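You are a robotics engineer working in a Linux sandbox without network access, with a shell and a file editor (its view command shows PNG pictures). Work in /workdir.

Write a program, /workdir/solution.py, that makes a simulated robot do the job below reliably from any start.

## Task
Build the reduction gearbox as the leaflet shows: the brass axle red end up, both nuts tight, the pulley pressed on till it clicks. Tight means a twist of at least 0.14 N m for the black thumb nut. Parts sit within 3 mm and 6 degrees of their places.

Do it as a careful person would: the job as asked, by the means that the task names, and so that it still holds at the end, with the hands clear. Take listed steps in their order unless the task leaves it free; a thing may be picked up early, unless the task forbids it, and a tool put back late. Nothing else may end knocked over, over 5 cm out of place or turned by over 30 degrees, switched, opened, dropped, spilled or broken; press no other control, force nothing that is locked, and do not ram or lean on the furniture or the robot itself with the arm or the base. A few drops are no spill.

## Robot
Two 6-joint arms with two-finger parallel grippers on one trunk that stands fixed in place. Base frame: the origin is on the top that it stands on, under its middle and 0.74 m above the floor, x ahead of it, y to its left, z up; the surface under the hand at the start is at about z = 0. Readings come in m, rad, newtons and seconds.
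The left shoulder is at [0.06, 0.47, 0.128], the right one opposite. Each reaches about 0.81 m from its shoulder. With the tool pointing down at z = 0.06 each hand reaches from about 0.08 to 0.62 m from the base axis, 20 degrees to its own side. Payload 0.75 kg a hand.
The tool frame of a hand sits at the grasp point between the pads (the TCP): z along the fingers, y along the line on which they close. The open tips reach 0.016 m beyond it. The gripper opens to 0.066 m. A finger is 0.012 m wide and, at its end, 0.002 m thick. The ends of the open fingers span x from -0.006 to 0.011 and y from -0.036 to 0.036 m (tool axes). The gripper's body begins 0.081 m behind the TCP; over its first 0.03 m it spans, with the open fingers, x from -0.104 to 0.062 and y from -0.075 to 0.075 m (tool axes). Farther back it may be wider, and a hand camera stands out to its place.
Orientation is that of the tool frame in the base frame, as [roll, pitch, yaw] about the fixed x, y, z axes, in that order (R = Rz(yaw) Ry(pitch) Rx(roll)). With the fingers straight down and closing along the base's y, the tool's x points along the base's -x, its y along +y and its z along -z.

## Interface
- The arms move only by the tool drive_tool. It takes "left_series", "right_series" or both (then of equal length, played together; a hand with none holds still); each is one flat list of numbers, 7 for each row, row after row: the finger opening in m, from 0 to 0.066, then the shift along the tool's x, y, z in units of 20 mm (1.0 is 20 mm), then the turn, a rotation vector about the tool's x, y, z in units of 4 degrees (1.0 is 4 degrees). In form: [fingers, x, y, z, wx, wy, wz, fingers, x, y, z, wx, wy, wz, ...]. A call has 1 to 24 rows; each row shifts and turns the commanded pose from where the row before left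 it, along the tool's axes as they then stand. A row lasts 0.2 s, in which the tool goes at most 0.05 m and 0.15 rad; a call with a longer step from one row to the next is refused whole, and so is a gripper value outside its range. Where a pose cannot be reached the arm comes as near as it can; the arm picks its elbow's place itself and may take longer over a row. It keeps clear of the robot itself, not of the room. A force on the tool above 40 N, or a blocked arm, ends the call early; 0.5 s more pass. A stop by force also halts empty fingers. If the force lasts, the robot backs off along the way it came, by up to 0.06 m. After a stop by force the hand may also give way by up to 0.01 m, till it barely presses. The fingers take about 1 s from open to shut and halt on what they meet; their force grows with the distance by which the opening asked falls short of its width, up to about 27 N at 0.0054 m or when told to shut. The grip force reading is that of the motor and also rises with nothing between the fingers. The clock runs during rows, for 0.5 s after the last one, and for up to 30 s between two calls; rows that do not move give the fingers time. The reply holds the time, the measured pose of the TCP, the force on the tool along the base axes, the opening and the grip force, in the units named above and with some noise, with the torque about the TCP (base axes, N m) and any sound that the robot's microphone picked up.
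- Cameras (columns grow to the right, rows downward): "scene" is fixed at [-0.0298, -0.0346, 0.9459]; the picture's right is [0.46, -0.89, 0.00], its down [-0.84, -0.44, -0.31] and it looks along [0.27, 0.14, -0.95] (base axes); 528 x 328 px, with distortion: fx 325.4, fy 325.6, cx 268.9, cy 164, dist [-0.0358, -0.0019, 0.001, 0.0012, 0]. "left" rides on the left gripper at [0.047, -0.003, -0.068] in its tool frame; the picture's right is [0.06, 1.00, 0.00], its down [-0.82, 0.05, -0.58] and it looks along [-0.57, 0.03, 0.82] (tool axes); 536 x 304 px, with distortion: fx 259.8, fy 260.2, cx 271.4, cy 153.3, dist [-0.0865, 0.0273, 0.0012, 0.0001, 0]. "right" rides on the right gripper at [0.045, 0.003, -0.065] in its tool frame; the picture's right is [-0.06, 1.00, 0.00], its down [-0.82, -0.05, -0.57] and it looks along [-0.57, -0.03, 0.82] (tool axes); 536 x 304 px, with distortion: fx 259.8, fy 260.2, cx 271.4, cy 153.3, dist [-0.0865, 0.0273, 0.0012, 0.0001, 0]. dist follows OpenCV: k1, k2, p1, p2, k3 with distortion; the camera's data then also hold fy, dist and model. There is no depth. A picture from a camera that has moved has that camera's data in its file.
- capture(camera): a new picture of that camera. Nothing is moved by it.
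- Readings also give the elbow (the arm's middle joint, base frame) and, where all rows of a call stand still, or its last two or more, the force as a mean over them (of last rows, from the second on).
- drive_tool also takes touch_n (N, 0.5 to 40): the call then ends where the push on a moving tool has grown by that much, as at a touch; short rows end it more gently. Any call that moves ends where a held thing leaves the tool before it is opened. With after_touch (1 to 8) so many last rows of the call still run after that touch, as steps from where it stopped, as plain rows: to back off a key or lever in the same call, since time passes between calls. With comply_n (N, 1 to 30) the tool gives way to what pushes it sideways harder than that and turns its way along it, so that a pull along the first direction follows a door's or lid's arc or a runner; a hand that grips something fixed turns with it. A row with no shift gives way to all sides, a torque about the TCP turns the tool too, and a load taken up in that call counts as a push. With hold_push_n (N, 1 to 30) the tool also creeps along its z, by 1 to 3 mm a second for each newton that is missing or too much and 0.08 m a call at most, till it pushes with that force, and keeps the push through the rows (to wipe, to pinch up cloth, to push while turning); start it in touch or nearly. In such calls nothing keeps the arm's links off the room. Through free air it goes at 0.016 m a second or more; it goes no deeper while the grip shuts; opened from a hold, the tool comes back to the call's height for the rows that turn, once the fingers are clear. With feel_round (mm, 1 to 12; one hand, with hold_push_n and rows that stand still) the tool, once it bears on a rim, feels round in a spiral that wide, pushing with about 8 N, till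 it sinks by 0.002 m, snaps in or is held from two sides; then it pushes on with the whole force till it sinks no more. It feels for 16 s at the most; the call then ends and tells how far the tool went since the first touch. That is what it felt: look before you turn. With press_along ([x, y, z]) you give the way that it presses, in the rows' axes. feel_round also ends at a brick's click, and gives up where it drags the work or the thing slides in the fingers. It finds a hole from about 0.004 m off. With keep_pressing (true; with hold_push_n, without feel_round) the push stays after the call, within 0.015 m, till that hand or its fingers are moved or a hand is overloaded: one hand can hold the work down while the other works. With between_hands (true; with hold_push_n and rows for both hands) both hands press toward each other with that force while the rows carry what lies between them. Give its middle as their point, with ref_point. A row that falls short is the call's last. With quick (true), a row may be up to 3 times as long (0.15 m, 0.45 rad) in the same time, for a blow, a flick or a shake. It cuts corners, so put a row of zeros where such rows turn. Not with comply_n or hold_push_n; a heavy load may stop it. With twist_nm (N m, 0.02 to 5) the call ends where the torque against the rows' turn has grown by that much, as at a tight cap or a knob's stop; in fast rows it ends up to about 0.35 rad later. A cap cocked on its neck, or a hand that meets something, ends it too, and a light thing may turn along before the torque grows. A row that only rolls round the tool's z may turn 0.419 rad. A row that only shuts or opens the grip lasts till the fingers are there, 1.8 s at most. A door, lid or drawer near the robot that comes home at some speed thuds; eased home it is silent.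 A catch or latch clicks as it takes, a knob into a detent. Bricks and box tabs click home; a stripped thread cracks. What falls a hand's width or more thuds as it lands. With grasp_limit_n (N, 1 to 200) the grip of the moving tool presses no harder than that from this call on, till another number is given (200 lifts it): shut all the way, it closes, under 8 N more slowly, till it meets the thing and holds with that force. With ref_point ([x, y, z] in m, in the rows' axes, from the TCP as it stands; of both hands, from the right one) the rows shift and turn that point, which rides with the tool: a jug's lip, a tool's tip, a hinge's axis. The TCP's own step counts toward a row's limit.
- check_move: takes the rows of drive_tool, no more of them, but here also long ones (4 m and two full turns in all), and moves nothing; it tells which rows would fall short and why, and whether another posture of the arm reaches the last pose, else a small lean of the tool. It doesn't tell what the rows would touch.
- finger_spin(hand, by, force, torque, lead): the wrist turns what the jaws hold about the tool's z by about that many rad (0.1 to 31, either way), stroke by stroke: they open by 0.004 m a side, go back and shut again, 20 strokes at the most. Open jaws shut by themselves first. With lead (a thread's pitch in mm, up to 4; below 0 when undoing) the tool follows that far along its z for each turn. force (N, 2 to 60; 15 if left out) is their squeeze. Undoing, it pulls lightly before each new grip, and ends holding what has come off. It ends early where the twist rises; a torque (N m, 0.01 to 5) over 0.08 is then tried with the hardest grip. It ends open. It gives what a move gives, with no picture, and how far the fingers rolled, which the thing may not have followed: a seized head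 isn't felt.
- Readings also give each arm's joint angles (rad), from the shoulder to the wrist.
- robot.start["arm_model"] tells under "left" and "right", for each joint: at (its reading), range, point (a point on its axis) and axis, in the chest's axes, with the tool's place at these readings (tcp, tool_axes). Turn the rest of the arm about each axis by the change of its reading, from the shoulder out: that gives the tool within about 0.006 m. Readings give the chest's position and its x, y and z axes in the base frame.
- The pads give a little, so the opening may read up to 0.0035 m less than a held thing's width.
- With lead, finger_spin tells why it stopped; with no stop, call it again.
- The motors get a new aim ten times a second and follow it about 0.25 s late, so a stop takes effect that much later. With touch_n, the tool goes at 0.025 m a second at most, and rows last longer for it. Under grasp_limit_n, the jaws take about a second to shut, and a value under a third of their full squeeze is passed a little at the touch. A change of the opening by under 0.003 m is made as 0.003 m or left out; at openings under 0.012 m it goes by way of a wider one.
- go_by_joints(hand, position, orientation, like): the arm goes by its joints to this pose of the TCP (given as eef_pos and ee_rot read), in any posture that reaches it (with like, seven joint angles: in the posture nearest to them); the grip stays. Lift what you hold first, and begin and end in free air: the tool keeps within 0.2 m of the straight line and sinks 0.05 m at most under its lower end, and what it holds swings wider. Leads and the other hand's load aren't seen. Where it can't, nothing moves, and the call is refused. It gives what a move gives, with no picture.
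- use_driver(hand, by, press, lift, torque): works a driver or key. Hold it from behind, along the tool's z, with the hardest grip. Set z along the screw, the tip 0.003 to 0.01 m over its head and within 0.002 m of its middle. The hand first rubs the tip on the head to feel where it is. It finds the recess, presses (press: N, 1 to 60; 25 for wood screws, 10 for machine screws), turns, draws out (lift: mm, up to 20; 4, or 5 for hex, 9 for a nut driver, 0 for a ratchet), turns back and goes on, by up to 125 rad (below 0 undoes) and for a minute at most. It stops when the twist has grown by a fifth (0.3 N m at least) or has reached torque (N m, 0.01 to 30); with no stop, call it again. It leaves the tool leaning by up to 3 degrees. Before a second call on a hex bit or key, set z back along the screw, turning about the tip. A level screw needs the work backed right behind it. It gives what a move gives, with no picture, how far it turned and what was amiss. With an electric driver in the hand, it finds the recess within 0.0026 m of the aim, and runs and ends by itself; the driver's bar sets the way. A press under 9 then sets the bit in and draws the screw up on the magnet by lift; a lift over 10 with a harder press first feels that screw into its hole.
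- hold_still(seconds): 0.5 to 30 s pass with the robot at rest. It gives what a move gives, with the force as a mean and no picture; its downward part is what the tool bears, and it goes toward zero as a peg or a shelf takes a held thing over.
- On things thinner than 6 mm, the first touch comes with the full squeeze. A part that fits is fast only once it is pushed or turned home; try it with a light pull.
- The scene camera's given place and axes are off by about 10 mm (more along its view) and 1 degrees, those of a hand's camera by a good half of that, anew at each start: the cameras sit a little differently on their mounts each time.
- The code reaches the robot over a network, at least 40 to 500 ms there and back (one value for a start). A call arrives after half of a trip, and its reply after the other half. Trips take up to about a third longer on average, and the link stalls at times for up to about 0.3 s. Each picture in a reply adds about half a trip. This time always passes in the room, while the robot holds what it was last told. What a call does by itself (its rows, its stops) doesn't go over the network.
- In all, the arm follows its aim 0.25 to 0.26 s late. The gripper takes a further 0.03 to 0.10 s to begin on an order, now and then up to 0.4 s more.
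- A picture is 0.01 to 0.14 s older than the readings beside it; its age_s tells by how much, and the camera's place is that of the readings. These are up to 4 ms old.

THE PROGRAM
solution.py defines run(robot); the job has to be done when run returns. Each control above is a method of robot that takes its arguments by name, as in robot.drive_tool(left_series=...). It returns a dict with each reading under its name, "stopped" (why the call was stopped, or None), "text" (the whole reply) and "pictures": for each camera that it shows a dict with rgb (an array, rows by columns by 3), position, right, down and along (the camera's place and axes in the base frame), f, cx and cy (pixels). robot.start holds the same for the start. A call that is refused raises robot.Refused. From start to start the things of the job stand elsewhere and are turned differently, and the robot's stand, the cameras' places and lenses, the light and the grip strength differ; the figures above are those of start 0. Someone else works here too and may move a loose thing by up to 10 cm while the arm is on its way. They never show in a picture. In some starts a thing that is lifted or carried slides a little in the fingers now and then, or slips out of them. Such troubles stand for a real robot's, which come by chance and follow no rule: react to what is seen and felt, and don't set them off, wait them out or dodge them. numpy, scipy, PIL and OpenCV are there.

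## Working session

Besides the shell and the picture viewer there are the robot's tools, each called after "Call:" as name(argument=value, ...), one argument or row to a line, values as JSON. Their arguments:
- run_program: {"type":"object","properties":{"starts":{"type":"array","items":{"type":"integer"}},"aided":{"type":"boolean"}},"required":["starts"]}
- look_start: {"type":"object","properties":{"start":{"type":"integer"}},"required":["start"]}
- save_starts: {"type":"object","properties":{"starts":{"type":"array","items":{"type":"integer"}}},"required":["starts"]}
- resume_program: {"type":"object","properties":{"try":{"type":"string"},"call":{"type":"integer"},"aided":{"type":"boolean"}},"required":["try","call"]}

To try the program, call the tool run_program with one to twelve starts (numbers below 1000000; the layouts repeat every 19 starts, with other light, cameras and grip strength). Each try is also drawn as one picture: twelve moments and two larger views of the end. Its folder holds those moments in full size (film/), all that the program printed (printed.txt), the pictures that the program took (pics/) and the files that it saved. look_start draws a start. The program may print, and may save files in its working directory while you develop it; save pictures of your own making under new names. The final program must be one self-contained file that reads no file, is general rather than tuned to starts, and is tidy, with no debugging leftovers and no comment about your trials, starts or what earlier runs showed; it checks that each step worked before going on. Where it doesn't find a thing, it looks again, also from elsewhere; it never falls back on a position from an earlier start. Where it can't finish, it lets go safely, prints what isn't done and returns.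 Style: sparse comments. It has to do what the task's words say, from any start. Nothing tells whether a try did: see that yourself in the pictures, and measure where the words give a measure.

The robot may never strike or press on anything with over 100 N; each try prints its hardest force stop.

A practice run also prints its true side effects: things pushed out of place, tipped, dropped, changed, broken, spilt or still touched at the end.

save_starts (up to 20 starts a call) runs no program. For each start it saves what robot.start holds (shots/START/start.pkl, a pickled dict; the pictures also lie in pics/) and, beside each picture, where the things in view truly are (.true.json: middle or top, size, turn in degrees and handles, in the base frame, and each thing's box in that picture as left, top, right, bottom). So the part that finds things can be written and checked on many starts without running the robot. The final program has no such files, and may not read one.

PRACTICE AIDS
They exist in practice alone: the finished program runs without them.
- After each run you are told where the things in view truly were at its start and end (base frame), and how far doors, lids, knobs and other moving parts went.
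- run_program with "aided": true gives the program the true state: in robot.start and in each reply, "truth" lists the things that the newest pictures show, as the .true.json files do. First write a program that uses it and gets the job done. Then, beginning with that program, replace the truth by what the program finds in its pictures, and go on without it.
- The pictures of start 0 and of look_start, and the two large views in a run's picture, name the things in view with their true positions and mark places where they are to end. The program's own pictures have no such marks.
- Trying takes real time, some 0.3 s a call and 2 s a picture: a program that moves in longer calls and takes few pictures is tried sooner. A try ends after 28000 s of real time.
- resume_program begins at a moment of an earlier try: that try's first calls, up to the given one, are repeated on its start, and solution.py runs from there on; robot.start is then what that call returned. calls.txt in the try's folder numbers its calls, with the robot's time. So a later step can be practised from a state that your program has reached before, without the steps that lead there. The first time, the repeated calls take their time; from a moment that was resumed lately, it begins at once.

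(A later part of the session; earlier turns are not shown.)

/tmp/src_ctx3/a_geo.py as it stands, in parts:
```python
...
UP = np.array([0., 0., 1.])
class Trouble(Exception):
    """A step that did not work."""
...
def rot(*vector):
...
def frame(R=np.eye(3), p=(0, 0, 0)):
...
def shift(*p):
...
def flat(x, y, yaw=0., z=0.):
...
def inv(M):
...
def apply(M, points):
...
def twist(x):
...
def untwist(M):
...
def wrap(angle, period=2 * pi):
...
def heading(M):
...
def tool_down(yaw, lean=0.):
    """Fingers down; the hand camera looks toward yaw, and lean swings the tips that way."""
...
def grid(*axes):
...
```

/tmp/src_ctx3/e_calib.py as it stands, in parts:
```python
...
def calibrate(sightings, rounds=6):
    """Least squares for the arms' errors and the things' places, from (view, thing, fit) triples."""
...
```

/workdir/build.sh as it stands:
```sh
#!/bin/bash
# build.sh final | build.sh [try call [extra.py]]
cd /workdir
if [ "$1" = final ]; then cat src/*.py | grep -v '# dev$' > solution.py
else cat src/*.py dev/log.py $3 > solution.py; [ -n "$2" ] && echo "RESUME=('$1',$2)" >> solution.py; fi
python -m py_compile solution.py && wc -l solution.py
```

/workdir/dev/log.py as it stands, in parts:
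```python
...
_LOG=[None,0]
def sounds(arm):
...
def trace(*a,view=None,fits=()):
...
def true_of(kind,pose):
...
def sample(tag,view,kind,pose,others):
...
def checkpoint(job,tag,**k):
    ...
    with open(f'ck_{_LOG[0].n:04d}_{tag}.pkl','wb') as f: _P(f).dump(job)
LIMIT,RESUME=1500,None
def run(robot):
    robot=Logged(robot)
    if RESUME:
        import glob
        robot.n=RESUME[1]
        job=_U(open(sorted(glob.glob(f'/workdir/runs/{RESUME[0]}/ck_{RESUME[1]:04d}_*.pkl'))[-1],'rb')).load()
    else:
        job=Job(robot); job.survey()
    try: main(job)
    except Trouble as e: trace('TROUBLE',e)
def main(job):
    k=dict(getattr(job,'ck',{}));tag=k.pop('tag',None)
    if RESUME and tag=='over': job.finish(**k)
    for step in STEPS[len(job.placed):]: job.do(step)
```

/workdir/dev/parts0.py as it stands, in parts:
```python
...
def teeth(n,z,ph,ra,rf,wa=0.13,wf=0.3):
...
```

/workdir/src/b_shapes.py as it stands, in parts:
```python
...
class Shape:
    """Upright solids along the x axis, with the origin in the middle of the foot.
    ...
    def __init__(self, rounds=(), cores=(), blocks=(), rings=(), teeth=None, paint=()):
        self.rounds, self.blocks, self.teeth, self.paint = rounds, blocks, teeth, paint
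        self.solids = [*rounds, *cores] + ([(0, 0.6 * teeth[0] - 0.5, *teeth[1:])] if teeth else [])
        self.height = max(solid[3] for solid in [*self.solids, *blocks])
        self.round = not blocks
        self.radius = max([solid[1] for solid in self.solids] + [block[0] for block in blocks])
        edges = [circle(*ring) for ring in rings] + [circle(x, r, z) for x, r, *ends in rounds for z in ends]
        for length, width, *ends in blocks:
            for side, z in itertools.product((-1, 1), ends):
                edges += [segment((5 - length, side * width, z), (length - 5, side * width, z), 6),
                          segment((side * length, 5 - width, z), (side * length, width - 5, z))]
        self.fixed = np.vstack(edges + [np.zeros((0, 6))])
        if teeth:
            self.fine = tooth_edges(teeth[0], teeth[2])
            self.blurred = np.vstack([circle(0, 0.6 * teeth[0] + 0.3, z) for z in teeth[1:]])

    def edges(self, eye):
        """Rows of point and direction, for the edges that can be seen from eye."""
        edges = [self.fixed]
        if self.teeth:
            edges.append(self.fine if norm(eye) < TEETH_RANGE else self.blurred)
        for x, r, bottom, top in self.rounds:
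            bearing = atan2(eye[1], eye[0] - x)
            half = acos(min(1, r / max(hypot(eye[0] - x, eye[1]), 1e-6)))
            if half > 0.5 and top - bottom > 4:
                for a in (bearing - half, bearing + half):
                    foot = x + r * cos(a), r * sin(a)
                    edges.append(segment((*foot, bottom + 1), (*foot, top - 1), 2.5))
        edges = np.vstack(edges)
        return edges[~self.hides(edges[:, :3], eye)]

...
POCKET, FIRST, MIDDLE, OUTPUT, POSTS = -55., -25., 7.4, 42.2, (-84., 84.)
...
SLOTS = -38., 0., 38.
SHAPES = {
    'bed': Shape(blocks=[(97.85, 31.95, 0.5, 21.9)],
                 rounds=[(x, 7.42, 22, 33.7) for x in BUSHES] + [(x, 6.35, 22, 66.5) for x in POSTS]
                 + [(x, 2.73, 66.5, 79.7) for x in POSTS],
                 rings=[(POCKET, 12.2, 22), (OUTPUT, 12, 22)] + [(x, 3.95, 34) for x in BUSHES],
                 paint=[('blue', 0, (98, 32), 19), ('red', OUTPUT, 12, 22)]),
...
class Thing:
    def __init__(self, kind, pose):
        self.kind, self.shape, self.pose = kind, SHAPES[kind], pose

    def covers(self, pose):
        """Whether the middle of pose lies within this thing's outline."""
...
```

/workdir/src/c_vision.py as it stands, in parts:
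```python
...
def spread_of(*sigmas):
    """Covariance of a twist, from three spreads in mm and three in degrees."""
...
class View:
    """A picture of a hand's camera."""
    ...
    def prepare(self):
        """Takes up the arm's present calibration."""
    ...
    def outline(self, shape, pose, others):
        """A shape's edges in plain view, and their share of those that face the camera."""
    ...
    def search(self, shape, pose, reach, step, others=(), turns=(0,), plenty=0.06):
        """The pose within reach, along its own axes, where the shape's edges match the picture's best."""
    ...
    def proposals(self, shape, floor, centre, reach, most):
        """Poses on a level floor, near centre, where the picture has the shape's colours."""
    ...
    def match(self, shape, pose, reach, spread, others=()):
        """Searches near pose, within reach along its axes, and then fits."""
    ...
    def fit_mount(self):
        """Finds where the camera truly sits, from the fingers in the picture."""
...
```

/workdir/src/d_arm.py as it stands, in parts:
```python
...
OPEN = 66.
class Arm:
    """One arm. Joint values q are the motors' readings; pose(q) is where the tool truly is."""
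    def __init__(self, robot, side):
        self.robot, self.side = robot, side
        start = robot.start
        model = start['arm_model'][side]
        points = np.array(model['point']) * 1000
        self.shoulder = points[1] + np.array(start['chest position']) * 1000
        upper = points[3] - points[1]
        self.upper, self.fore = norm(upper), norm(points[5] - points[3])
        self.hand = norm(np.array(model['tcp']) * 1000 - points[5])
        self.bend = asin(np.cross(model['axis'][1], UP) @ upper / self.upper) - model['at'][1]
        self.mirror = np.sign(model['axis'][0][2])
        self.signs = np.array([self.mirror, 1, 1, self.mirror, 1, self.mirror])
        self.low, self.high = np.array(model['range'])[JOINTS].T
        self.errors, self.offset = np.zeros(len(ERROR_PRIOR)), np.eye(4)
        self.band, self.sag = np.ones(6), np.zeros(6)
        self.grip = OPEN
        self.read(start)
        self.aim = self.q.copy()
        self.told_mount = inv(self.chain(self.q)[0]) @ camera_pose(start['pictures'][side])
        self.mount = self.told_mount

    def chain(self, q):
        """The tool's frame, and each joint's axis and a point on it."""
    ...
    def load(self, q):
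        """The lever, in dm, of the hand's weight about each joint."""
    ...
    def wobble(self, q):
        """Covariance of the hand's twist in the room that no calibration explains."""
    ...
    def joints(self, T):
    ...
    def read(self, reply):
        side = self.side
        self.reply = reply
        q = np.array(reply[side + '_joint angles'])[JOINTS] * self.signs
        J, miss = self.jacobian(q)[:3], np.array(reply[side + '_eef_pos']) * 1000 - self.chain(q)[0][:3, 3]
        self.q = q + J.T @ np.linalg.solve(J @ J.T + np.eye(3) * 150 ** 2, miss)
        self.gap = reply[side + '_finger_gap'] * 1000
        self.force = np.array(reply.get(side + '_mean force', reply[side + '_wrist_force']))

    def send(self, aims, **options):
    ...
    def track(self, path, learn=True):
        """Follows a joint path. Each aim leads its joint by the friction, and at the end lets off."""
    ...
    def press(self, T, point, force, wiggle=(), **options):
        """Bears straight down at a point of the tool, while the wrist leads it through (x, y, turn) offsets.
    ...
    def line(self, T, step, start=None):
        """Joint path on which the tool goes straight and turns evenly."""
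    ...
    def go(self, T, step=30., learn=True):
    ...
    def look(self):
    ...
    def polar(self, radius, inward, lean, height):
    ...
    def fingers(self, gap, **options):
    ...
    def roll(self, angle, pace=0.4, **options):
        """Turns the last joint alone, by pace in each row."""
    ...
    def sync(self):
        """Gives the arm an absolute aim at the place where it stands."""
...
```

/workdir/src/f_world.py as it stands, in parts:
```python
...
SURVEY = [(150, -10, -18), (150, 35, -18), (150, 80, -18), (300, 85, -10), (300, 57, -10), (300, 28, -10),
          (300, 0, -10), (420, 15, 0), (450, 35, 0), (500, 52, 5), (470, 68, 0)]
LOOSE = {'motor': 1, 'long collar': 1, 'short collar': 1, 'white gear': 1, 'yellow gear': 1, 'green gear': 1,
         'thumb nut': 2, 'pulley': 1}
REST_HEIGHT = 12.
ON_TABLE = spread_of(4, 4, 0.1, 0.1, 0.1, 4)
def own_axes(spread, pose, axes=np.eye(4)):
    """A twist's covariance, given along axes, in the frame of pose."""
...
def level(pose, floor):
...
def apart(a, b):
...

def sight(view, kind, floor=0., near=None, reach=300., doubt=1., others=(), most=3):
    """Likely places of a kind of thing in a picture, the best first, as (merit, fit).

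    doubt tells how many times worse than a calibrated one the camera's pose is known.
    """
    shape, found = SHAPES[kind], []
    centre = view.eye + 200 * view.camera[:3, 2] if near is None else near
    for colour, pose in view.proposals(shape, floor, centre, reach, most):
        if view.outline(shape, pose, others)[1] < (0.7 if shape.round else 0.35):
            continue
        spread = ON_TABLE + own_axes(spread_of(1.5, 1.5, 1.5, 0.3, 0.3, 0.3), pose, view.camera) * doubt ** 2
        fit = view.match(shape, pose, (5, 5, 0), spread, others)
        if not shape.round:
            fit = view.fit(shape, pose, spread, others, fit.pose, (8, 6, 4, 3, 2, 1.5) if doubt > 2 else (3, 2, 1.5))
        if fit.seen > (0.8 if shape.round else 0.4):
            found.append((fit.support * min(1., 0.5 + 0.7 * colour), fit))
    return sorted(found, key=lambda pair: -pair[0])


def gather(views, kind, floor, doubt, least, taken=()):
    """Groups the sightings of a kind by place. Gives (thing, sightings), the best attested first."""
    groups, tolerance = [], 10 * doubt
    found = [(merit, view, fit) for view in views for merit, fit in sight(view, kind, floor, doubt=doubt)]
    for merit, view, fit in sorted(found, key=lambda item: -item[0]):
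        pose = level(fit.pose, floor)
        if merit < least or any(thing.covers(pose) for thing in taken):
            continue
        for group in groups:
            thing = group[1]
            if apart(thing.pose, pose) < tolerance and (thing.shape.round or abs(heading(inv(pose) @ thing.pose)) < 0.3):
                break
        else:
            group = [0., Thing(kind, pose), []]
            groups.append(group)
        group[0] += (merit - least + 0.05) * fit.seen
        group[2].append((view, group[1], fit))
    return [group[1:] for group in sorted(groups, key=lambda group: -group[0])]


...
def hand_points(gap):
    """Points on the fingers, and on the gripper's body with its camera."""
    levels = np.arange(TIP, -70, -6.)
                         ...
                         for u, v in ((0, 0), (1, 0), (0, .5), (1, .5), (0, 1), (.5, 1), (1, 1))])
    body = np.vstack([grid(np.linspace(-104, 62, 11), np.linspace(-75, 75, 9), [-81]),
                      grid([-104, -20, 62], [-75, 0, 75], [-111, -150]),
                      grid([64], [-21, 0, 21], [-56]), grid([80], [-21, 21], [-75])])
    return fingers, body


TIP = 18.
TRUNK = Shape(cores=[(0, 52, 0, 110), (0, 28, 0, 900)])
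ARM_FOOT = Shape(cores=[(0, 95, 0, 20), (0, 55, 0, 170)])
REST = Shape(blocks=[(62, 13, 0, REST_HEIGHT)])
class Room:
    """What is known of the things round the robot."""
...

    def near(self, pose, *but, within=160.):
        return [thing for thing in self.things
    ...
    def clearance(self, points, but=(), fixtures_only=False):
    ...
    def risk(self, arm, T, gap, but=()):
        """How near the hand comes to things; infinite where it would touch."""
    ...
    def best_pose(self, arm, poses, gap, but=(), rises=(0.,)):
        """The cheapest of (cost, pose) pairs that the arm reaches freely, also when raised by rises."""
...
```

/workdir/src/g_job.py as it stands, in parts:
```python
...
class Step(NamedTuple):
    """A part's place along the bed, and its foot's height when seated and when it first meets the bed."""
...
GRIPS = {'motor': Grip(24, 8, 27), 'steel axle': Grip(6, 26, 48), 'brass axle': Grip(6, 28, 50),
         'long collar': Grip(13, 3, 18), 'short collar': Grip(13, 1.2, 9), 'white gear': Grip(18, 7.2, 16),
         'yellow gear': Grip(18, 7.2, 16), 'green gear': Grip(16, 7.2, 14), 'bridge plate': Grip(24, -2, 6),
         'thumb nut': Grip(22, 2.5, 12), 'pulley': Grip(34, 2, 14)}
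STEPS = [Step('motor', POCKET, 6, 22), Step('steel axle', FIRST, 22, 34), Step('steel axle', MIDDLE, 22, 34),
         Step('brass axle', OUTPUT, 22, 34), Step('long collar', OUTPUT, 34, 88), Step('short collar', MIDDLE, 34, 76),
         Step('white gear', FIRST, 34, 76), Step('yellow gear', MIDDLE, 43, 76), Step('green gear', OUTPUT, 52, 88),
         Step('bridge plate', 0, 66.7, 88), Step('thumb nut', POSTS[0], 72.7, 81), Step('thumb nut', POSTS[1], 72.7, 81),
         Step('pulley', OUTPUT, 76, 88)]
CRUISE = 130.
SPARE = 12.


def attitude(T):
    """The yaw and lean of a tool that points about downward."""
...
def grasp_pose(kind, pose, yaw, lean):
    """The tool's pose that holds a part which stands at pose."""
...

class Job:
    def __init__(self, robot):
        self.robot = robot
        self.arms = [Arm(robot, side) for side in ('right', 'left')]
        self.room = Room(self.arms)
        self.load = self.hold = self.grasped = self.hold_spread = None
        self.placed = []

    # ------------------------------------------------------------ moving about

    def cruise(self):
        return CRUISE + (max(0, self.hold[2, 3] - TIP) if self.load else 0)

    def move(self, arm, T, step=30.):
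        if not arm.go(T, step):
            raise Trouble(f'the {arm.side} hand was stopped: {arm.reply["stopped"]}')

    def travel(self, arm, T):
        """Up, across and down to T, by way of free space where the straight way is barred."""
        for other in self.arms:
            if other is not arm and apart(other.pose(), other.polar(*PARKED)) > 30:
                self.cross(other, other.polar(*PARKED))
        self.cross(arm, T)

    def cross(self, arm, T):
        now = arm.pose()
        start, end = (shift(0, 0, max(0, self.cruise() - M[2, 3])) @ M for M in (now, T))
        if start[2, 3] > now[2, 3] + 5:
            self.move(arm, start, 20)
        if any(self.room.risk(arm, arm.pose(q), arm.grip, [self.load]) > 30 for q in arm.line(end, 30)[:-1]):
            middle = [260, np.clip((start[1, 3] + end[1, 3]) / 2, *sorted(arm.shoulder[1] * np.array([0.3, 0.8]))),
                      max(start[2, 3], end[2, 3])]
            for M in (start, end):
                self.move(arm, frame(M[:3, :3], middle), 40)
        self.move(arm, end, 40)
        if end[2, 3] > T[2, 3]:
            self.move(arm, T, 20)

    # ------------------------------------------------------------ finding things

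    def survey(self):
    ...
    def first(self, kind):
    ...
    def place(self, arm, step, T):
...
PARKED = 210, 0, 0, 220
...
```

```bash
cd /workdir && cp -r src /tmp/src_old && python - <<'E'
def sub(p,a,b):
    s=open(p).read(); assert s.count(a)==1,(p,a,s.count(a)); open(p,'w').write(s.replace(a,b))
p='src/b_shapes.py'
sub(p,'''        self.rounds, self.blocks, self.teeth, self.paint = rounds, blocks, teeth, paint
        self.solids = [*rounds, *cores] + ([(0, 0.6 * teeth[0] - 0.5, *teeth[1:])] if teeth else [])
''','''        self.rounds, self.blocks, self.rings, self.teeth, self.paint = rounds, blocks, rings, teeth, paint
        self.cores = [*cores] + ([(0, 0.6 * teeth[0] - 0.5, *teeth[1:])] if teeth else [])
        self.solids = [*rounds, *self.cores]
''')
sub(p,'''    def edges(self, eye):
''','''    def carrying(self, part, x, z):
        """This shape with another one standing on it."""
        def moved(rows, across):
            return [(row[0] + across, row[1], *(height + z for height in row[2:])) for row in rows]

        cores = moved(part.cores, x)
        if part.teeth:
            cores.append((x, 0.6 * part.teeth[0] + 1.5, z + part.teeth[1], z + part.teeth[2]))
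        return Shape([*self.rounds, *moved(part.rounds, x)], self.cores + cores, [*self.blocks, *moved(part.blocks, 0)],
                     [*self.rings, *moved(part.rings, x)], paint=self.paint[:1])

    def edges(self, eye):
''')
sub(p,'''        self.kind, self.shape, self.pose = kind, SHAPES[kind], pose
''','''        self.kind, self.shape, self.pose = kind, SHAPES[kind], pose
        self.lost = False
''')
p='src/d_arm.py'
sub(p,'''        self.grip = OPEN
''','''        self.grip, self.heard = OPEN, ''
''')
sub(p,'''        self.gap = reply[side + '_finger_gap'] * 1000
''','''        self.gap = reply[side + '_finger_gap'] * 1000
        self.heard += reply.get('heard', '')
''')
sub(p,'''                self.aim = self.q.copy()
                return False
''','''                self.aim = self.q.copy()
                if 'left the tool' in self.reply['stopped']:
                    raise Trouble('the part slipped out of the fingers')
                return False
''')
p='src/f_world.py'
sub(p,'''def sight(view, kind, floor=0., near=None, reach=300., doubt=1., others=(), most=3):
    """Likely places of a kind of thing in a picture, the best first, as (merit, fit).
''','''def sight(view, shape, floor=0., doubt=1., others=(), most=3):
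    """Likely places of a shape in a picture, the best first, as (merit, fit).
''')
sub(p,'''    shape, found = SHAPES[kind], []
    centre = view.eye + 200 * view.camera[:3, 2] if near is None else near
    for colour, pose in view.proposals(shape, floor, centre, reach, most):''','''    found = []
    for colour, pose in view.proposals(shape, floor, view.eye + 200 * view.camera[:3, 2], 300, most):''')
sub(p,"sight(view, kind, floor, doubt=doubt)","sight(view, SHAPES[kind], floor, doubt)")
sub(p,'''    body = np.vstack([grid(np.linspace(-104, 62, 11), np.linspace(-75, 75, 9), [-81]),
                      grid([-104, -20, 62], [-75, 0, 75], [-111, -150]),
''','''    wide = 42 + gap / 2
    body = np.vstack([grid(np.linspace(-90, 62, 11), [-25, 0, 25], [-81, -111, -150]),
                      grid([-30, 0, 30], np.linspace(-wide, wide, 9), [-81, -111]),
''')
sub(p,"(0, 28, 0, 900)","(0, 18, 0, 900)")
sub(p,"others=(), most=3):","others=(), most=3):")
s=open('src/g_job.py').read()
head=s[:s.index('class Job:')]
head=head.replace("Step('bridge plate', 0, 66.7, 88), Step('thumb nut', POSTS[0], 72.7, 81), Step('thumb nut', POSTS[1], 72.7, 81),\n         Step('pulley', OUTPUT, 76, 88)]","Step('bridge plate', 0, 67, 88), Step('thumb nut', POSTS[0], 73, 81), Step('thumb nut', POSTS[1], 73, 81),\n         Step('pulley', OUTPUT, 77, 88)]")
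head=head.replace("SPARE = 12.\n","SPARE = 12.\nPARKED = 210, 0, 0, 220\nYAWS = np.radians(np.arange(0, 360, 15))\n")
body='''class Job:
    def __init__(self, robot):
        self.robot = robot
        self.arms = [Arm(robot, side) for side in ('right', 'left')]
        self.arm = self.arms[0]
        self.room = Room(self.arms)
        self.bed = self.load = self.hold = self.hold_spread = self.hold_support = None
        self.done = 0

    # ------------------------------------------------------------ moving about

    def move(self, T, step=30.):
        if not self.arm.go(T, step):
            raise Trouble(f'the {self.arm.side} hand was stopped: {self.arm.reply["stopped"]}')

    def raised(self, T):
        cruise = CRUISE + (max(0, self.hold[2, 3] - TIP) if self.load else 0)
        return shift(0, 0, max(0, cruise - T[2, 3])) @ T

    def travel(self, T):
        """Up, across and down to T, by way of free space where the straight way is barred."""
        arm = self.arm
        start, end = self.raised(arm.pose()), self.raised(T)
        if start[2, 3] > arm.pose()[2, 3] + 5:
            self.move(start, 20)
        if any(self.room.risk(arm, arm.pose(q), arm.grip, [self.load]) > 30 for q in arm.line(end, 30)[:-1]):
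            middle = [260, np.clip((start[1, 3] + end[1, 3]) / 2, *sorted(arm.shoulder[1] * np.array([0.3, 0.8]))),
                      max(start[2, 3], end[2, 3])]
            for M in (start, end):
                self.move(frame(M[:3, :3], middle), 40)
        self.move(end, 40)
        if end[2, 3] > T[2, 3]:
            self.move(T, 20)

    def park(self):
        self.travel(self.arm.polar(*PARKED))

    def use(self, arm):
        if arm is not self.arm:
            self.park()
            self.arm = arm

    def settle(self, T, tolerance, tries=3):
        for _ in range(tries):
            self.move(T, 10)
            miss = self.arm.pose()[:3, 3] - T[:3, 3]
            if norm(miss * [1, 1, 0.6]) < tolerance or self.arm.force[2] > 3:
                break
        trace('settled', _ + 1, miss, self.arm.force)  # dev

    # ------------------------------------------------------------ finding things

    def sweep(self):
        views = []
        for arm in self.arms:
            self.use(arm)
            for spot in SURVEY:
                self.travel(arm.polar(*spot, 200))
                views.append(arm.look())
        return views

    def survey(self):
        for self.arm in self.arms[::-1]:
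            self.arm.sync()
            self.arm.mount = View(self.robot.start['pictures'][self.arm.side], self.arm).fit_mount()[0]
            self.move(self.arm.polar(*PARKED), 40)
        views = self.sweep()
        for arm in self.arms:
            own = [view.fit_mount() for view in views[::2] if view.arm is arm]
            twists = [untwist(mount @ inv(arm.mount)) for mount, fit in own if fit.support > 0.85]
            arm.mount = twist(np.median(twists or [np.zeros(6)], 0)) @ arm.mount
        for view in views:
            view.prepare()
        sightings = gather(views, 'bed', 0, 8, 0.6)[0][1] + gather(views, 'bridge plate', REST_HEIGHT, 8, 0.6)[0][1]
        calibrate(sightings)
        for view in views:
            view.prepare()
        self.bed, bridge = sightings[0][1], sightings[-1][1]
        self.room.things = [self.bed, bridge]
        self.room.leaflet = bridge.pose[0, 3] + 75
        self.room.fixtures.append((REST, level(bridge.pose, 0)))
        for kind in ('rack', 'green gear', 'yellow gear', 'pulley', 'white gear', 'thumb nut', 'short collar',
                     'long collar', 'motor'):
            for thing, seen in gather(views, kind, 0, 1.5, 0.5, self.room.things)[:LOOSE.get(kind, 1)]:
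                self.room.things.append(thing)
                sightings += seen
        calibrate(sightings)
        rack = self.room.all('rack')[0]
        axles = [Thing(kind, rack.pose @ shift(x, 0, 4)) for kind, x in zip(('steel axle', 'steel axle', 'brass axle'), SLOTS)]
        self.room.things += axles
        for arm in self.arms[::-1]:
            self.use(arm)
            target = min(self.bed, bridge, key=lambda thing: norm(thing.pose[:2, 3] - arm.shoulder[:2]) - 60 * (thing is self.bed))
            sightings += self.circle_round(target.pose[:3, 3])
        calibrate(sightings)
        for axle, x in zip(axles, SLOTS):
            axle.pose = rack.pose @ shift(x, 0, 4)
        for arm in self.arms: trace('calib', arm.side, np.degrees(arm.errors), untwist(arm.offset) * [1, 1, 1, 57, 57, 57])  # dev
        for thing in self.room.things: trace('  found', thing.kind, thing.pose[:2, 3], sum(s[1] is thing for s in sightings))  # dev

    def lookout(self, arm, point, distance, yaws, lean=0., aheads=(-20,)):
        """The best (cost, pose) for a look at a point that lies so far beyond the hand and to its camera's side."""
        poses = []
        for yaw, tried, ahead in itertools.product(yaws, (-25, -15, -5, 5, 15), aheads):
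            R = tool_down(yaw, radians(tried))
            poses.append((abs(tried - lean) / 10 + abs(ahead - aheads[0]) / 50 + abs(sin(yaw - yaws[0])),
                          frame(R, point - R @ [ahead, 0, distance])))
        return self.room.best_pose(arm, poses, arm.grip, [self.load])

    def circle_round(self, point):
        """Looks at a place with the wrist turned several ways."""
        arm, sightings = self.arm, []
        outward = atan2(*(point - arm.shoulder)[1::-1])
        for turn, lean in ((-130, -10), (-70, 5), (0, 15), (70, -15), (130, 0)):
            cost, T = self.lookout(arm, point, 140, [outward + radians(turn)], lean, (20, -15, 55))
            if cost > 8:
                continue
            self.travel(T)
            view = arm.look()
            for thing in self.room.things:
                others = self.room.near(thing.pose, thing)
                if thing.shape.paint and norm(thing.pose[:3, 3] - view.eye) < 350 \\
                        and view.outline(thing.shape, thing.pose, others)[1] > (0.9 if thing.shape.round else 0.4):
                    fit = view.match(thing.shape, thing.pose, (7, 7, 0), self.doubt(view, thing.pose, 5), others)
                    if fit.support > 0.6:
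                        sightings.append((view, thing, fit))
        return sightings

    @staticmethod
    def doubt(view, pose, times):
        return ON_TABLE + own_axes(view.arm.wobble(view.q), pose) * times ** 2

    def find(self, thing):
        """Looks for a thing round the place where it was last seen."""
        known = [other for other in self.room.things if other is not thing and not other.lost]
        centre, found = thing.pose[:3, 3], []
        for offset in ((0, 0), (-70, 0), (70, 0), (0, -70), (0, 70)):
            point = centre + [*offset, 0]
            yaws = YAWS[::2] + (pi / 2 if offset[1] else 0)
            cost, T, arm = min(((*self.lookout(arm, point, 190, yaws), arm) for arm in ([self.arm] if self.load else self.arms)),
                               key=lambda option: option[0] + (option[2] is not self.arm))
            if T is None:
                continue
            self.use(arm)
            self.travel(T)
            view = arm.look()
            if self.load:
                self.load.pose = view.tool @ self.hold
            for merit, fit in sight(view, thing.shape, 0, 1.5, known):
                pose = level(fit.pose, 0)
                trace('  candidate', thing.kind, merit, fit.seen, pose[:2, 3], 'true', true_of(thing.kind, pose), view=view, fits=[(thing.shape, fit.pose, known)])  # dev
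                if merit > 0.4 and apart(pose, thing.pose) < 160 and not any(other.covers(pose) for other in known):
                    found.append((merit, pose))
            trace('search', thing.kind, 'true', true_of(thing.kind, thing.pose), view=view)  # dev
            rated = [(sum(merit for merit, other in found if apart(pose, other) < 8), pose) for _, pose in found]
            if rated and max(merit for merit, _ in rated) > 0.9:
                break
        if not found:
            raise Trouble(f'the {thing.kind} was not found')
        pose = max(rated, key=lambda pair: pair[0])[1]
        thing.pose = flat(*pose[:2, 3], heading(thing.pose) + wrap(heading(pose) - heading(thing.pose), pi))
        thing.lost = False

    # ------------------------------------------------------------ planning

    def grasps(self, arm, part, pose, lean, rise=0.):
        """The best (cost, pose) of the tool round a part that stands at pose."""
        grip, yaws = GRIPS[part.kind], YAWS if part.shape.round else heading(pose) + np.array([0, pi])
        poses = [(0., grasp_pose(part.kind, pose, yaw, radians(lean))) for yaw in yaws]
        top = CRUISE + max(0, grip.tips) - poses[0][1][2, 3]
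        return self.room.best_pose(arm, poses, grip.width + SPARE, [part], (0, 15, max(top, rise)))

    def puts(self, part, hold, arm, goal, rise):
        """The best (cost, pose) of the tool that sets a part at goal, when it is held like that."""
        poses = [(0., goal @ flat(0, 0, yaw) @ inv(hold)) for yaw in (YAWS if part.shape.round else [0])]
        return self.room.best_pose(arm, poses, GRIPS[part.kind].width + SPARE, [part], (0, 15, rise))

    def goal(self, step):
        return self.bed.pose @ shift(step.x, 0, step.low), step.mouth - step.low + 45

    def plan(self, part, pose, goal, rise):
        """The best (cost, arm, pose of the tool) to take a part at pose and set it at goal."""
        best = np.inf, None, None
        for lean in (0,) if part.kind == 'thumb nut' and goal[2, 3] > 50 else (0, 8, -8, 16, -16, 24, -24, 32, -32):
            for arm in self.arms:
                cost = (lean / 14) ** 2 + 0.3 * (lean < 0) + 0.1 * (arm is not self.arm)
                if cost >= best[0]:
                    continue
                taking, T = self.grasps(arm, part, pose, lean)
                if cost + taking < best[0]:
                    cost += taking + self.puts(part, inv(T) @ pose, arm, goal, rise)[0]
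                    if cost < best[0]:
                        best = cost, arm, T
        return best

    def free_spots(self, part):
        """Places on the table where a part can wait, the handiest first."""
        reach = part.shape.radius + 24
        patch = grid(*[np.linspace(-reach, reach, 9)] * 2, [3])
        patch = patch[norm(patch, axis=1) < reach + 1]
        for x, y in sorted(grid(range(140, 381, 30), range(-150, 331, 30)), key=lambda spot: norm(spot - [250, 0])):
            if self.room.clearance(patch + [x, y, 0], [part]) > 3:
                yield flat(x, y, heading(self.bed.pose))

    # ------------------------------------------------------------ picking

    def fetch(self, step):
        """Takes up the part for a step; one that no hand can bring there is passed on by way of the table."""
        parts = self.room.all(step.kind)
        if all(part.lost for part in parts):
            self.find(parts[0])
        plans = [(*self.plan(part, part.pose, *self.goal(step)), part) for part in parts if not part.lost]
        cost, arm, T, part = min(plans, key=lambda plan: plan[0])
        if cost > AWKWARD and 'axle' not in step.kind:
            cost, arm, T = min([(cost, arm, T), self.plan(part, part.pose, next(self.free_spots(part)), 40)], key=lambda plan: plan[0])
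        if T is None:
            raise Trouble(f'the {step.kind} is out of reach')
        trace('=== plan', step, cost, arm.side, arm.joints(T))  # dev
        self.use(arm)
        self.pick(part, T)

    def pick(self, part, T):
        arm, grip = self.arm, GRIPS[part.kind]
        yaw, lean = attitude(T)
        self.travel(T @ shift(0, 0, -max(50, (CRUISE - T[2, 3]) / cos(lean))))
        others, floor = self.room.near(part.pose, part), part.pose[2, 3]
        for rise in (None, part.shape.height - grip.tips + 10, 5, 0):
            if rise is not None:
                if arm.grip == OPEN:
                    arm.fingers(grip.width + SPARE)
                if not part.shape.round:
                    yaw += wrap(heading(part.pose) - yaw, pi)
                self.settle(shift(0, 0, rise) @ grasp_pose(part.kind, part.pose, yaw, lean), 3 if rise else 1)
            view = arm.look()
            reach = 6 if rise is None or rise > 5 else 2.5
            fit = view.match(part.shape, part.pose, (reach, reach, 0), self.doubt(view, part.pose, 1.5), others)
            trace('sees', part.kind, fit.support, fit.seen, untwist(inv(part.pose) @ fit.pose) * [1, 1, 1, 57, 57, 57], 'in tool', (inv(view.tool) @ fit.pose)[:3, 3], 'true', true_of(part.kind, fit.pose), view=view, fits=[(part.shape, fit.pose, others)])  # dev
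            sample('table', view, part.kind, fit.pose, others)  # dev
            if fit.support < 0.33:
                part.lost = True
                raise Trouble(f'the {part.kind} is not where it was')
            part.pose = level(fit.pose, floor)
        arm.fingers(0, grasp_limit_n=200)
        self.load, self.hold = part, inv(view.tool) @ fit.pose
        self.hold[1, 3], self.hold_support = 0, 0
        self.hold_spread = own_axes(spread_of(0.6, 0.25, 0.6, 0.4, 1.5, 1), self.hold, frame(p=self.hold[:3, 3])) \\
            + spread_of(0, 0, 0, 0, 0, 5 if part.shape.round else 0.1)
        trace('shut', arm.gap, arm.reply[arm.side + '_grip_force'], arm.force)  # dev
        self.check_grip()
        self.move(shift(0, 0, 30) @ arm.pose(), 8)
        self.see_load(arm.look())

    def holds(self):
        return -4.5 < self.arm.gap - GRIPS[self.load.kind].width < 2.5

    def check_grip(self):
        if not self.holds():
            raise Trouble(f'the {self.load.kind} is not in the fingers')

    def see_load(self, view):
        """Measures how the part sits in the fingers, where it may have slid or tilted."""
        self.check_grip()
        shape = self.load.shape
        fit = view.match(shape, view.tool @ self.hold, (1, 1, 0), self.hold_spread)
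        if fit.support < max(0.45, 0.85 * self.hold_support):
            for tilt in np.radians([0, -7, 7, -14, 14]):
                hold = shift(0, 0, TIP - 5) @ frame(rot(0, tilt, 0)) @ shift(0, 0, 5 - TIP) @ self.hold
                start = view.search(shape, view.tool @ hold, (7, 7, 7), 1.4)
                other = view.match(shape, start, (1, 1, 1), self.hold_spread * 4)
                if other.support > fit.support + 0.03 and abs((inv(view.tool) @ other.pose)[1, 3]) < 1.5:
                    fit = other
        trace('held', view.gap, fit.support, fit.seen, 'moved', (inv(view.tool) @ fit.pose - self.hold)[:3, 3], 'up', np.degrees((inv(view.tool) @ fit.pose)[:2, 2]), 'est', fit.pose[:3, 3], 'true', true_of(self.load.kind, fit.pose), view=view, fits=[(self.load.shape, fit.pose, [])])  # dev
        sample('held', view, self.load.kind, fit.pose, [])  # dev
        if fit.support > 0.4:
            self.hold, self.hold_support = inv(view.tool) @ fit.pose, fit.support
        self.load.pose = view.tool @ self.hold

    def lay_down(self, step):
        """Sets the load on the table, where a hand can take it from to its place."""
        arm, part, best = self.arm, self.load, (np.inf, None, None)
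        for spot in itertools.islice(self.free_spots(part), 25):
            cost, T = self.puts(part, self.hold, arm, spot, CRUISE)
            if cost < best[0]:
                cost += self.plan(part, spot, *self.goal(step))[0]
                best = min(best, (cost, T, spot), key=lambda option: option[0])
            if best[0] < 2:
                break
        _, T, spot = best
        if T is None:
            raise Trouble(f'there is no place to pass the {part.kind} on')
        self.travel(shift(0, 0, 12) @ T)
        self.see_load(arm.look())
        T = level(T @ self.hold, 0) @ inv(self.hold)
        arm.go(shift(0, 0, -2) @ T, 4, learn=False)
        part.pose = level(arm.pose() @ self.hold, 0)
        self.let_go(GRIPS[part.kind].width + SPARE, 40)

    def let_go(self, gap, rise):
        self.arm.fingers(gap)
        self.load = None
        self.move(shift(0, 0, rise) @ self.arm.pose(), 10)
        self.arm.fingers(OPEN)

    # ------------------------------------------------------------ placing

    def see_bed(self, view, spread, reach):
        bed, others = self.bed, [self.load] if self.load else []
        fit = view.match(bed.shape, bed.pose, (reach, reach, 0), spread, others)
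        trace('bed', fit.support, fit.seen, untwist(inv(bed.pose) @ fit.pose) * [1, 1, 1, 57, 57, 57], 'at', fit.pose[:3, 3], 'true', true_of('bed', fit.pose), view=view, fits=[(bed.shape, fit.pose, others)])  # dev
        if fit.support < 0.4:
            raise Trouble('the bed is not where it was')
        bed.pose = fit.pose
        return fit

    def watch_bed(self, step):
        """Makes sure where the bed is, by a look at the whole of it."""
        arm, bed = self.arm, self.bed
        for _ in range(3):
            bed.pose = level(bed.pose, 0)
            yaws = heading(bed.pose) + np.radians([90, 270, 60, 120, 240, 300, 0, 180])
            cost, T = min((self.lookout(arm, apply(bed.pose, [x, 0, 22]), 150, yaws, aheads=(-10,)) for x in (0, step.x)),
                          key=lambda option: option[0])
            if T is None:
                raise Trouble('the bed is out of reach')
            self.travel(self.raised(T))
            view = arm.look()
            if self.load:
                self.see_load(view)
            try:
                if self.see_bed(view, self.doubt(view, bed.pose, 2), 7).support > 0.55:
                    bed.pose = level(bed.pose, 0)
                    return
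            except Trouble:
                pass
            self.find(bed)
        raise Trouble('the bed is not seen well')

    def over(self, step, z, T, aside=(0, 0)):
        """The tool's pose, turned about like T, that holds the load upright over its place."""
        goal = self.bed.pose @ shift(step.x + aside[0], aside[1], z)
        if self.load.shape.round:
            goal = goal @ flat(0, 0, heading(inv(goal) @ T @ self.hold))
        return goal @ inv(self.hold)

    def foot(self, step):
        """Where the load's foot is, from its place on the bed's underside."""
        return (inv(self.bed.pose) @ self.arm.pose() @ self.hold)[:3, 3] - [step.x, 0, 0]

    def approach(self, step, T):
        spread = None
        for above in (45, 14, 5):
            goal = self.over(step, step.mouth + above, T)
            self.travel(goal) if spread is None else self.move(goal, 12)
            view = self.arm.look()
            self.see_load(view)
            if spread is None:
                spread = self.see_bed(view, self.doubt(view, self.bed.pose, 2) * [0.25], 3).spread
            else:
                spread = self.see_bed(view, spread + own_axes(self.arm.wobble(view.q), self.bed.pose) * 0.3, 1.5).spread

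    def enter(self, step, T):
        """Tries the likeliest spots one after the other, till the load sinks into the mouth."""
        arm, spots = self.arm, grid(*[np.arange(-3, 3.1, 0.25)] * 2)
        gaps = norm(spots[:, None] - spots, axis=2)
        belief = (1 + (spots ** 2).sum(1) / 1.5) ** -2.5
        rim, depth = step.mouth, 1.2 if step.kind == 'thumb nut' else 2.5
        for _ in range(9):
            aside = spots[((gaps < 0.9) @ belief).argmax()]
            for _ in range(3):
                self.move(self.over(step, step.mouth + 3, T, aside), 4)
                trace('hover', aside, self.foot(step) - [0, 0, step.mouth])  # dev
                if norm(self.foot(step)[:2] - aside) < 0.6:
                    break
            for z in step.mouth - np.array([0, 2.5, 5]):
                arm.go(self.over(step, z, T, aside), 4, learn=False)
                foot = self.foot(step)
                trace('  down', z - step.mouth, foot - [0, 0, step.mouth], arm.force, sounds(arm))  # dev
                if z == step.mouth:
                    touched = foot[:2]
                if foot[2] > z + 2.3 and foot[2] > rim - depth:
                    break
            if foot[2] <= rim - depth:
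                return (aside + foot[:2]) / 2
            rim = np.clip(foot[2], rim, step.mouth + 1.2)
            belief *= 1 - 0.85 * np.exp(-(norm(spots - touched, axis=1) / 0.9) ** 4)
            self.see_load(arm.look())
        raise Trouble(f'the {step.kind} did not go in')

    def lower(self, step, T, aside):
        """Leads the load down, and wiggles it where it catches. Gives how far it stays above its seat."""
        arm, end, wiggles = self.arm, step.low - 2, 0
        turn = 0.1 if self.load.shape.round else 0.015
        z = self.foot(step)[2]
        while z > end:
            z = max(end, z - 5)
            arm.go(self.over(step, z, T, aside), 4, learn=False)
            foot = self.foot(step)
            trace('lower', z - step.seat, foot - [0, 0, step.seat], arm.force, sounds(arm))  # dev
            if foot[2] > z + 3 and arm.force[2] > 4 and foot[2] > step.low + 2.5:
                if wiggles == 4:
                    break
                wiggles += 1
                self.see_load(arm.look())
                size = 0.8 + 0.5 * wiggles
                wiggle = [(0, 0, turn), (size, 0, -turn), (0, size, 0), (-size, 0, turn), (0, -size, -turn), (0, 0, 0)]
                arm.press(self.over(step, self.foot(step)[2], T, aside), self.hold[:3, 3], 2 + wiggles, np.repeat(wiggle, 2, 0))
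                z = self.foot(step)[2]
                trace('wiggled', self.foot(step) - [0, 0, step.seat], arm.force, sounds(arm))  # dev
        view = arm.look()
        self.see_load(view)
        self.see_bed(view, own_axes(arm.wobble(view.q), self.bed.pose) + spread_of(1, 1, 0.1, 0.1, 0.1, 0.5), 1.5)
        foot = self.foot(step)
        trace('lowered', foot - [0, 0, step.seat])  # dev
        if norm(foot[:2]) > 4 or foot[2] > step.low + 5 and 'axle' not in step.kind and step.kind != 'motor':
            raise Trouble(f'the {step.kind} did not go down')
        return foot[2] - step.seat

    def push(self, step, T):
        """Pushes a part home from above, with the fingertips."""
        arm, top = self.arm, step.seat + SHAPES[step.kind].height
        point = np.array([4, 0, TIP - 0.5])

        def at(z):
            return frame(T[:3, :3], apply(self.bed.pose, [step.x, 0, z]) - T[:3, :3] @ point)

        arm.fingers(0 if step.kind == 'motor' or 'axle' in step.kind else 9)
        self.move(at(top + 14), 10)
        for force in (5, 5, 5, 8, 8, 12, 12, 18, 18):
            z = apply(inv(self.bed.pose) @ arm.pose(), point)[2]
            arm.press(at(max(top, z - 2)), point, force)
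            tip = apply(inv(self.bed.pose) @ arm.pose(), point) - [step.x, 0, top]
            trace('push', force, tip, arm.force, sounds(arm))  # dev
            if tip[2] < 1.5 and arm.force[2] > 4:
                break
        self.move(at(top + 50), 10)
        arm.fingers(OPEN)

    def inspect(self, step):
        """How far above its seat the part of a step is seen, or None."""
        view, shape = self.arm.look(), SHAPES[step.kind]
        bed, self.bed.shape = self.bed.shape, self.bed.shape.carrying(shape, step.x, step.seat)
        try:
            self.see_bed(view, self.doubt(view, self.bed.pose, 2), 3)
        except Trouble:
            pass
        self.bed.shape = bed
        pose = self.bed.pose @ shift(step.x, 0, step.seat)
        fit = view.match(shape, pose @ shift(0, 0, 2), (0.5, 0.5, 6), spread_of(0.5, 0.5, 5, 1, 1, 5), [self.bed])
        trace('inspect', step.kind, fit.support, fit.seen, (inv(pose) @ fit.pose)[:3, 3], 'true', true_of(step.kind, pose), view=view, fits=[(shape, fit.pose, [self.bed])])  # dev
        sample('placed', view, step.kind, pose, [])  # dev

    # ------------------------------------------------------------ nuts and pulley

    def roll_span(self, T):
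        """The widest span of the last joint over which the hand stays clear."""
        arm, q = self.arm, self.arm.joints(T)

        def free(angle):
            return self.room.risk(arm, arm.pose(np.r_[q[:5], angle]), 34, [self.load]) < 10

        spans = [list(angles) for clear, angles in itertools.groupby(np.arange(-2.9, 2.95, 0.1), free) if clear]
        span = max(spans, key=len, default=[q[5]])
        return span[0], span[-1]

    def start_thread(self, step, T, sweep):
        """Turns the nut on the stud's tip, and tries with a light pull whether the thread has taken it."""
        arm, z = self.arm, self.foot(step)[2]
        aside = self.foot(step)[:2] / 2
        turns = [flat(0, 0, -angle) @ T for angle in np.linspace(0, sweep, int(sweep / 0.12) + 2)]
        arm.track([arm.joints(self.over(step, z - 1.5, turned, aside)) for turned in turns], learn=False)
        trace('turned', self.foot(step), arm.force)  # dev
        for rise in (2, 4):
            arm.go(self.over(step, z + rise, turns[-1], aside), 4, learn=False)
            trace('pull', self.foot(step), arm.force)  # dev
        taken = self.foot(step)[2] < z + 1.5 and arm.force[2] < -3
        if not taken:
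            raise Trouble('the thread did not take the nut')
        arm.go(self.over(step, z, turns[-1], aside), 4, learn=False)

    def screw_down(self, step, nut, span, turned):
        """Runs the nut down its stud stroke by stroke with a light grip, and tightens it with a hard one."""
        arm, (low, high) = self.arm, span
        seated, firm, torque = False, 0, TIGHT
        nut.pose = self.bed.pose @ shift(step.x, 0, step.seat + THREAD)
        for _ in range(45):
            arm.fingers(32)
            arm.roll(low - arm.q[5])
            view = arm.look()
            nut.pose[2, 3] = self.bed.pose[2, 3] + step.seat + max(0, THREAD - turned / (2 * pi))
            fit = view.match(nut.shape, nut.pose, (3, 3, 0), spread_of(2, 2, 1, 0.5, 0.5, 5))
            trace('nut', turned, fit.support, (inv(view.tool) @ fit.pose)[:3, 3], fit.pose[:3, 3] - nut.pose[:3, 3], 'true', true_of('thumb nut', fit.pose), view=view, fits=[(nut.shape, fit.pose, [])])  # dev
            if fit.support < 0.4:
                raise Trouble('the nut is not on its stud')
            nut.pose = level(fit.pose, nut.pose[2, 3])
            T = frame(tool_down(attitude(arm.pose())[0]), nut.pose[:3, 3] + (3.5 + TIP) * UP)
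            if norm(T[:3, 3] - arm.pose()[:3, 3]) > 1.3:
                self.settle(T, 1.3)
            arm.fingers(0, grasp_limit_n=200 if seated else 9)
            before = arm.q[5]
            if seated:
                seated = not arm.roll(0.42, 0.025, twist_nm=torque)
                firm += seated
                torque -= 0 if seated else 0.02 * (torque > 0.19)
            else:
                seated = not arm.roll(high - low, twist_nm=0.08) or turned > (THREAD + 1) * 2 * pi
            turned += arm.q[5] - before
            trace('stroke', arm.q[5] - before, seated, firm, arm.gap, arm.force, sounds(arm))  # dev
            if firm == 2:
                return
        raise Trouble('the nut did not get tight')

    def press_on(self, step, T):
        """Presses the held pulley harder and harder, till it clicks."""
        arm = self.arm
        for force in (4, 4, 4, 8, 12, 16, 20, 24, 28, 31, 34):
            if self.clicked():
                return
            arm.press(self.over(step, max(step.seat, self.foot(step)[2] - 1), T, self.foot(step)[:2] / 2), self.hold[:3, 3], force)
            trace('press', force, self.foot(step), arm.force, sounds(arm))  # dev

    def clicked(self):
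        return 'snap' in self.arm.heard or 'click' in self.arm.heard

    # ------------------------------------------------------------ the steps

    def mount(self, step, T):
        arm, part, width = self.arm, self.load, GRIPS[step.kind].width
        if step.kind == 'thumb nut':
            span = self.roll_span(T)
            T = arm.pose(np.r_[arm.joints(T)[:5], span[0]])
            trace('span', span)  # dev
        self.approach(step, T)
        arm.heard = ''
        aside, short = self.enter(step, T), 0
        if step.kind == 'thumb nut':
            sweep = min(2.5, span[1] - span[0])
            self.start_thread(step, T, sweep)
            self.load = None
            self.screw_down(step, part, span, sweep)
        elif step.kind == 'pulley':
            self.press_on(step, T)
            if not self.clicked():
                raise Trouble('the pulley did not click')
        else:
            short = self.lower(step, T, aside)
        self.let_go(width + 9, step.mouth - step.seat + 35)
        if short > 2:
            self.push(step, T)
        self.inspect(step)
        self.room.things.remove(part)
        self.bed.shape = self.bed.shape.carrying(part.shape, step.x, step.seat)

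    def recover(self):
        """Brings the hand up into free air; a part that it does not hold is to be looked for."""
        arm, part = self.arm, self.load
        if part and not self.holds():
            part.pose, part.lost = level(arm.pose() @ self.hold, 0), True
            self.load = None
        if not self.load:
            arm.fingers(min(OPEN, max(arm.gap + 8, 14)))
        arm.go(self.raised(shift(0, 0, 10) @ arm.pose()), 10)
        if not self.load:
            arm.fingers(OPEN)

    def do(self, step):
        for _ in range(7):
            checkpoint(self, 'step')  # dev
            try:
                if not self.load:
                    self.fetch(step)
                cost, T = self.puts(self.load, self.hold, self.arm, *self.goal(step))
                if cost < AWKWARD or 'axle' in step.kind:
                    self.watch_bed(step)
                    cost, T = self.puts(self.load, self.hold, self.arm, *self.goal(step))
                if cost < AWKWARD + 4 or 'axle' in step.kind and T is not None:
                    return self.mount(step, T)
                self.lay_down(step)
            except Trouble as trouble:
                print(f'{step.kind}: {trouble}; trying again')
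                trace('TROUBLE', trouble, sounds(self.arm))  # dev
                self.recover()
        raise Trouble(f'the {step.kind} could not be fitted')

    def build(self):
        for step in STEPS[self.done:]:
            self.do(step)
            self.done += 1
        self.park()


AWKWARD = 8.
THREAD = 6.
TIGHT = 0.23


def run(robot):
    job = Job(robot)
    job.survey()
    job.build()
'''
open('src/g_job.py','w').write(head+body)
sub('src/f_world.py','''    def near(self, pose''','''    def all(self, kind):
        return [thing for thing in self.things if thing.kind == kind]

    def near(self, pose''')
s=open('dev/log.py').read()
s=s[:s.index('def main(job):')]+'''def main(job):
    job.build(); trace('ALL DONE', job.arm.reply['clock'], _tm.time()-_LOG[0].t0)
'''
s=s.replace('LIMIT,RESUME=1500,None','LIMIT,RESUME=3600,None')
s=s.replace('''    except Trouble as e: trace('TROUBLE',e)
''','''    except Trouble as e: trace('GAVE UP',e)
    finally: print('.'*1500)
''')
open('dev/log.py','w').write(s)
E
./build.sh
```

```text
1628 solution.py
```

```bash
cd /workdir && sed -i 's/not any(other.covers(pose) for other in known):/not any(other.covers(pose) for other in known if other is not self.load):/' src/g_job.py && ./build.sh && python -m pyflakes solution.py 2>/dev/null | head
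```

```text
1628 solution.py
```

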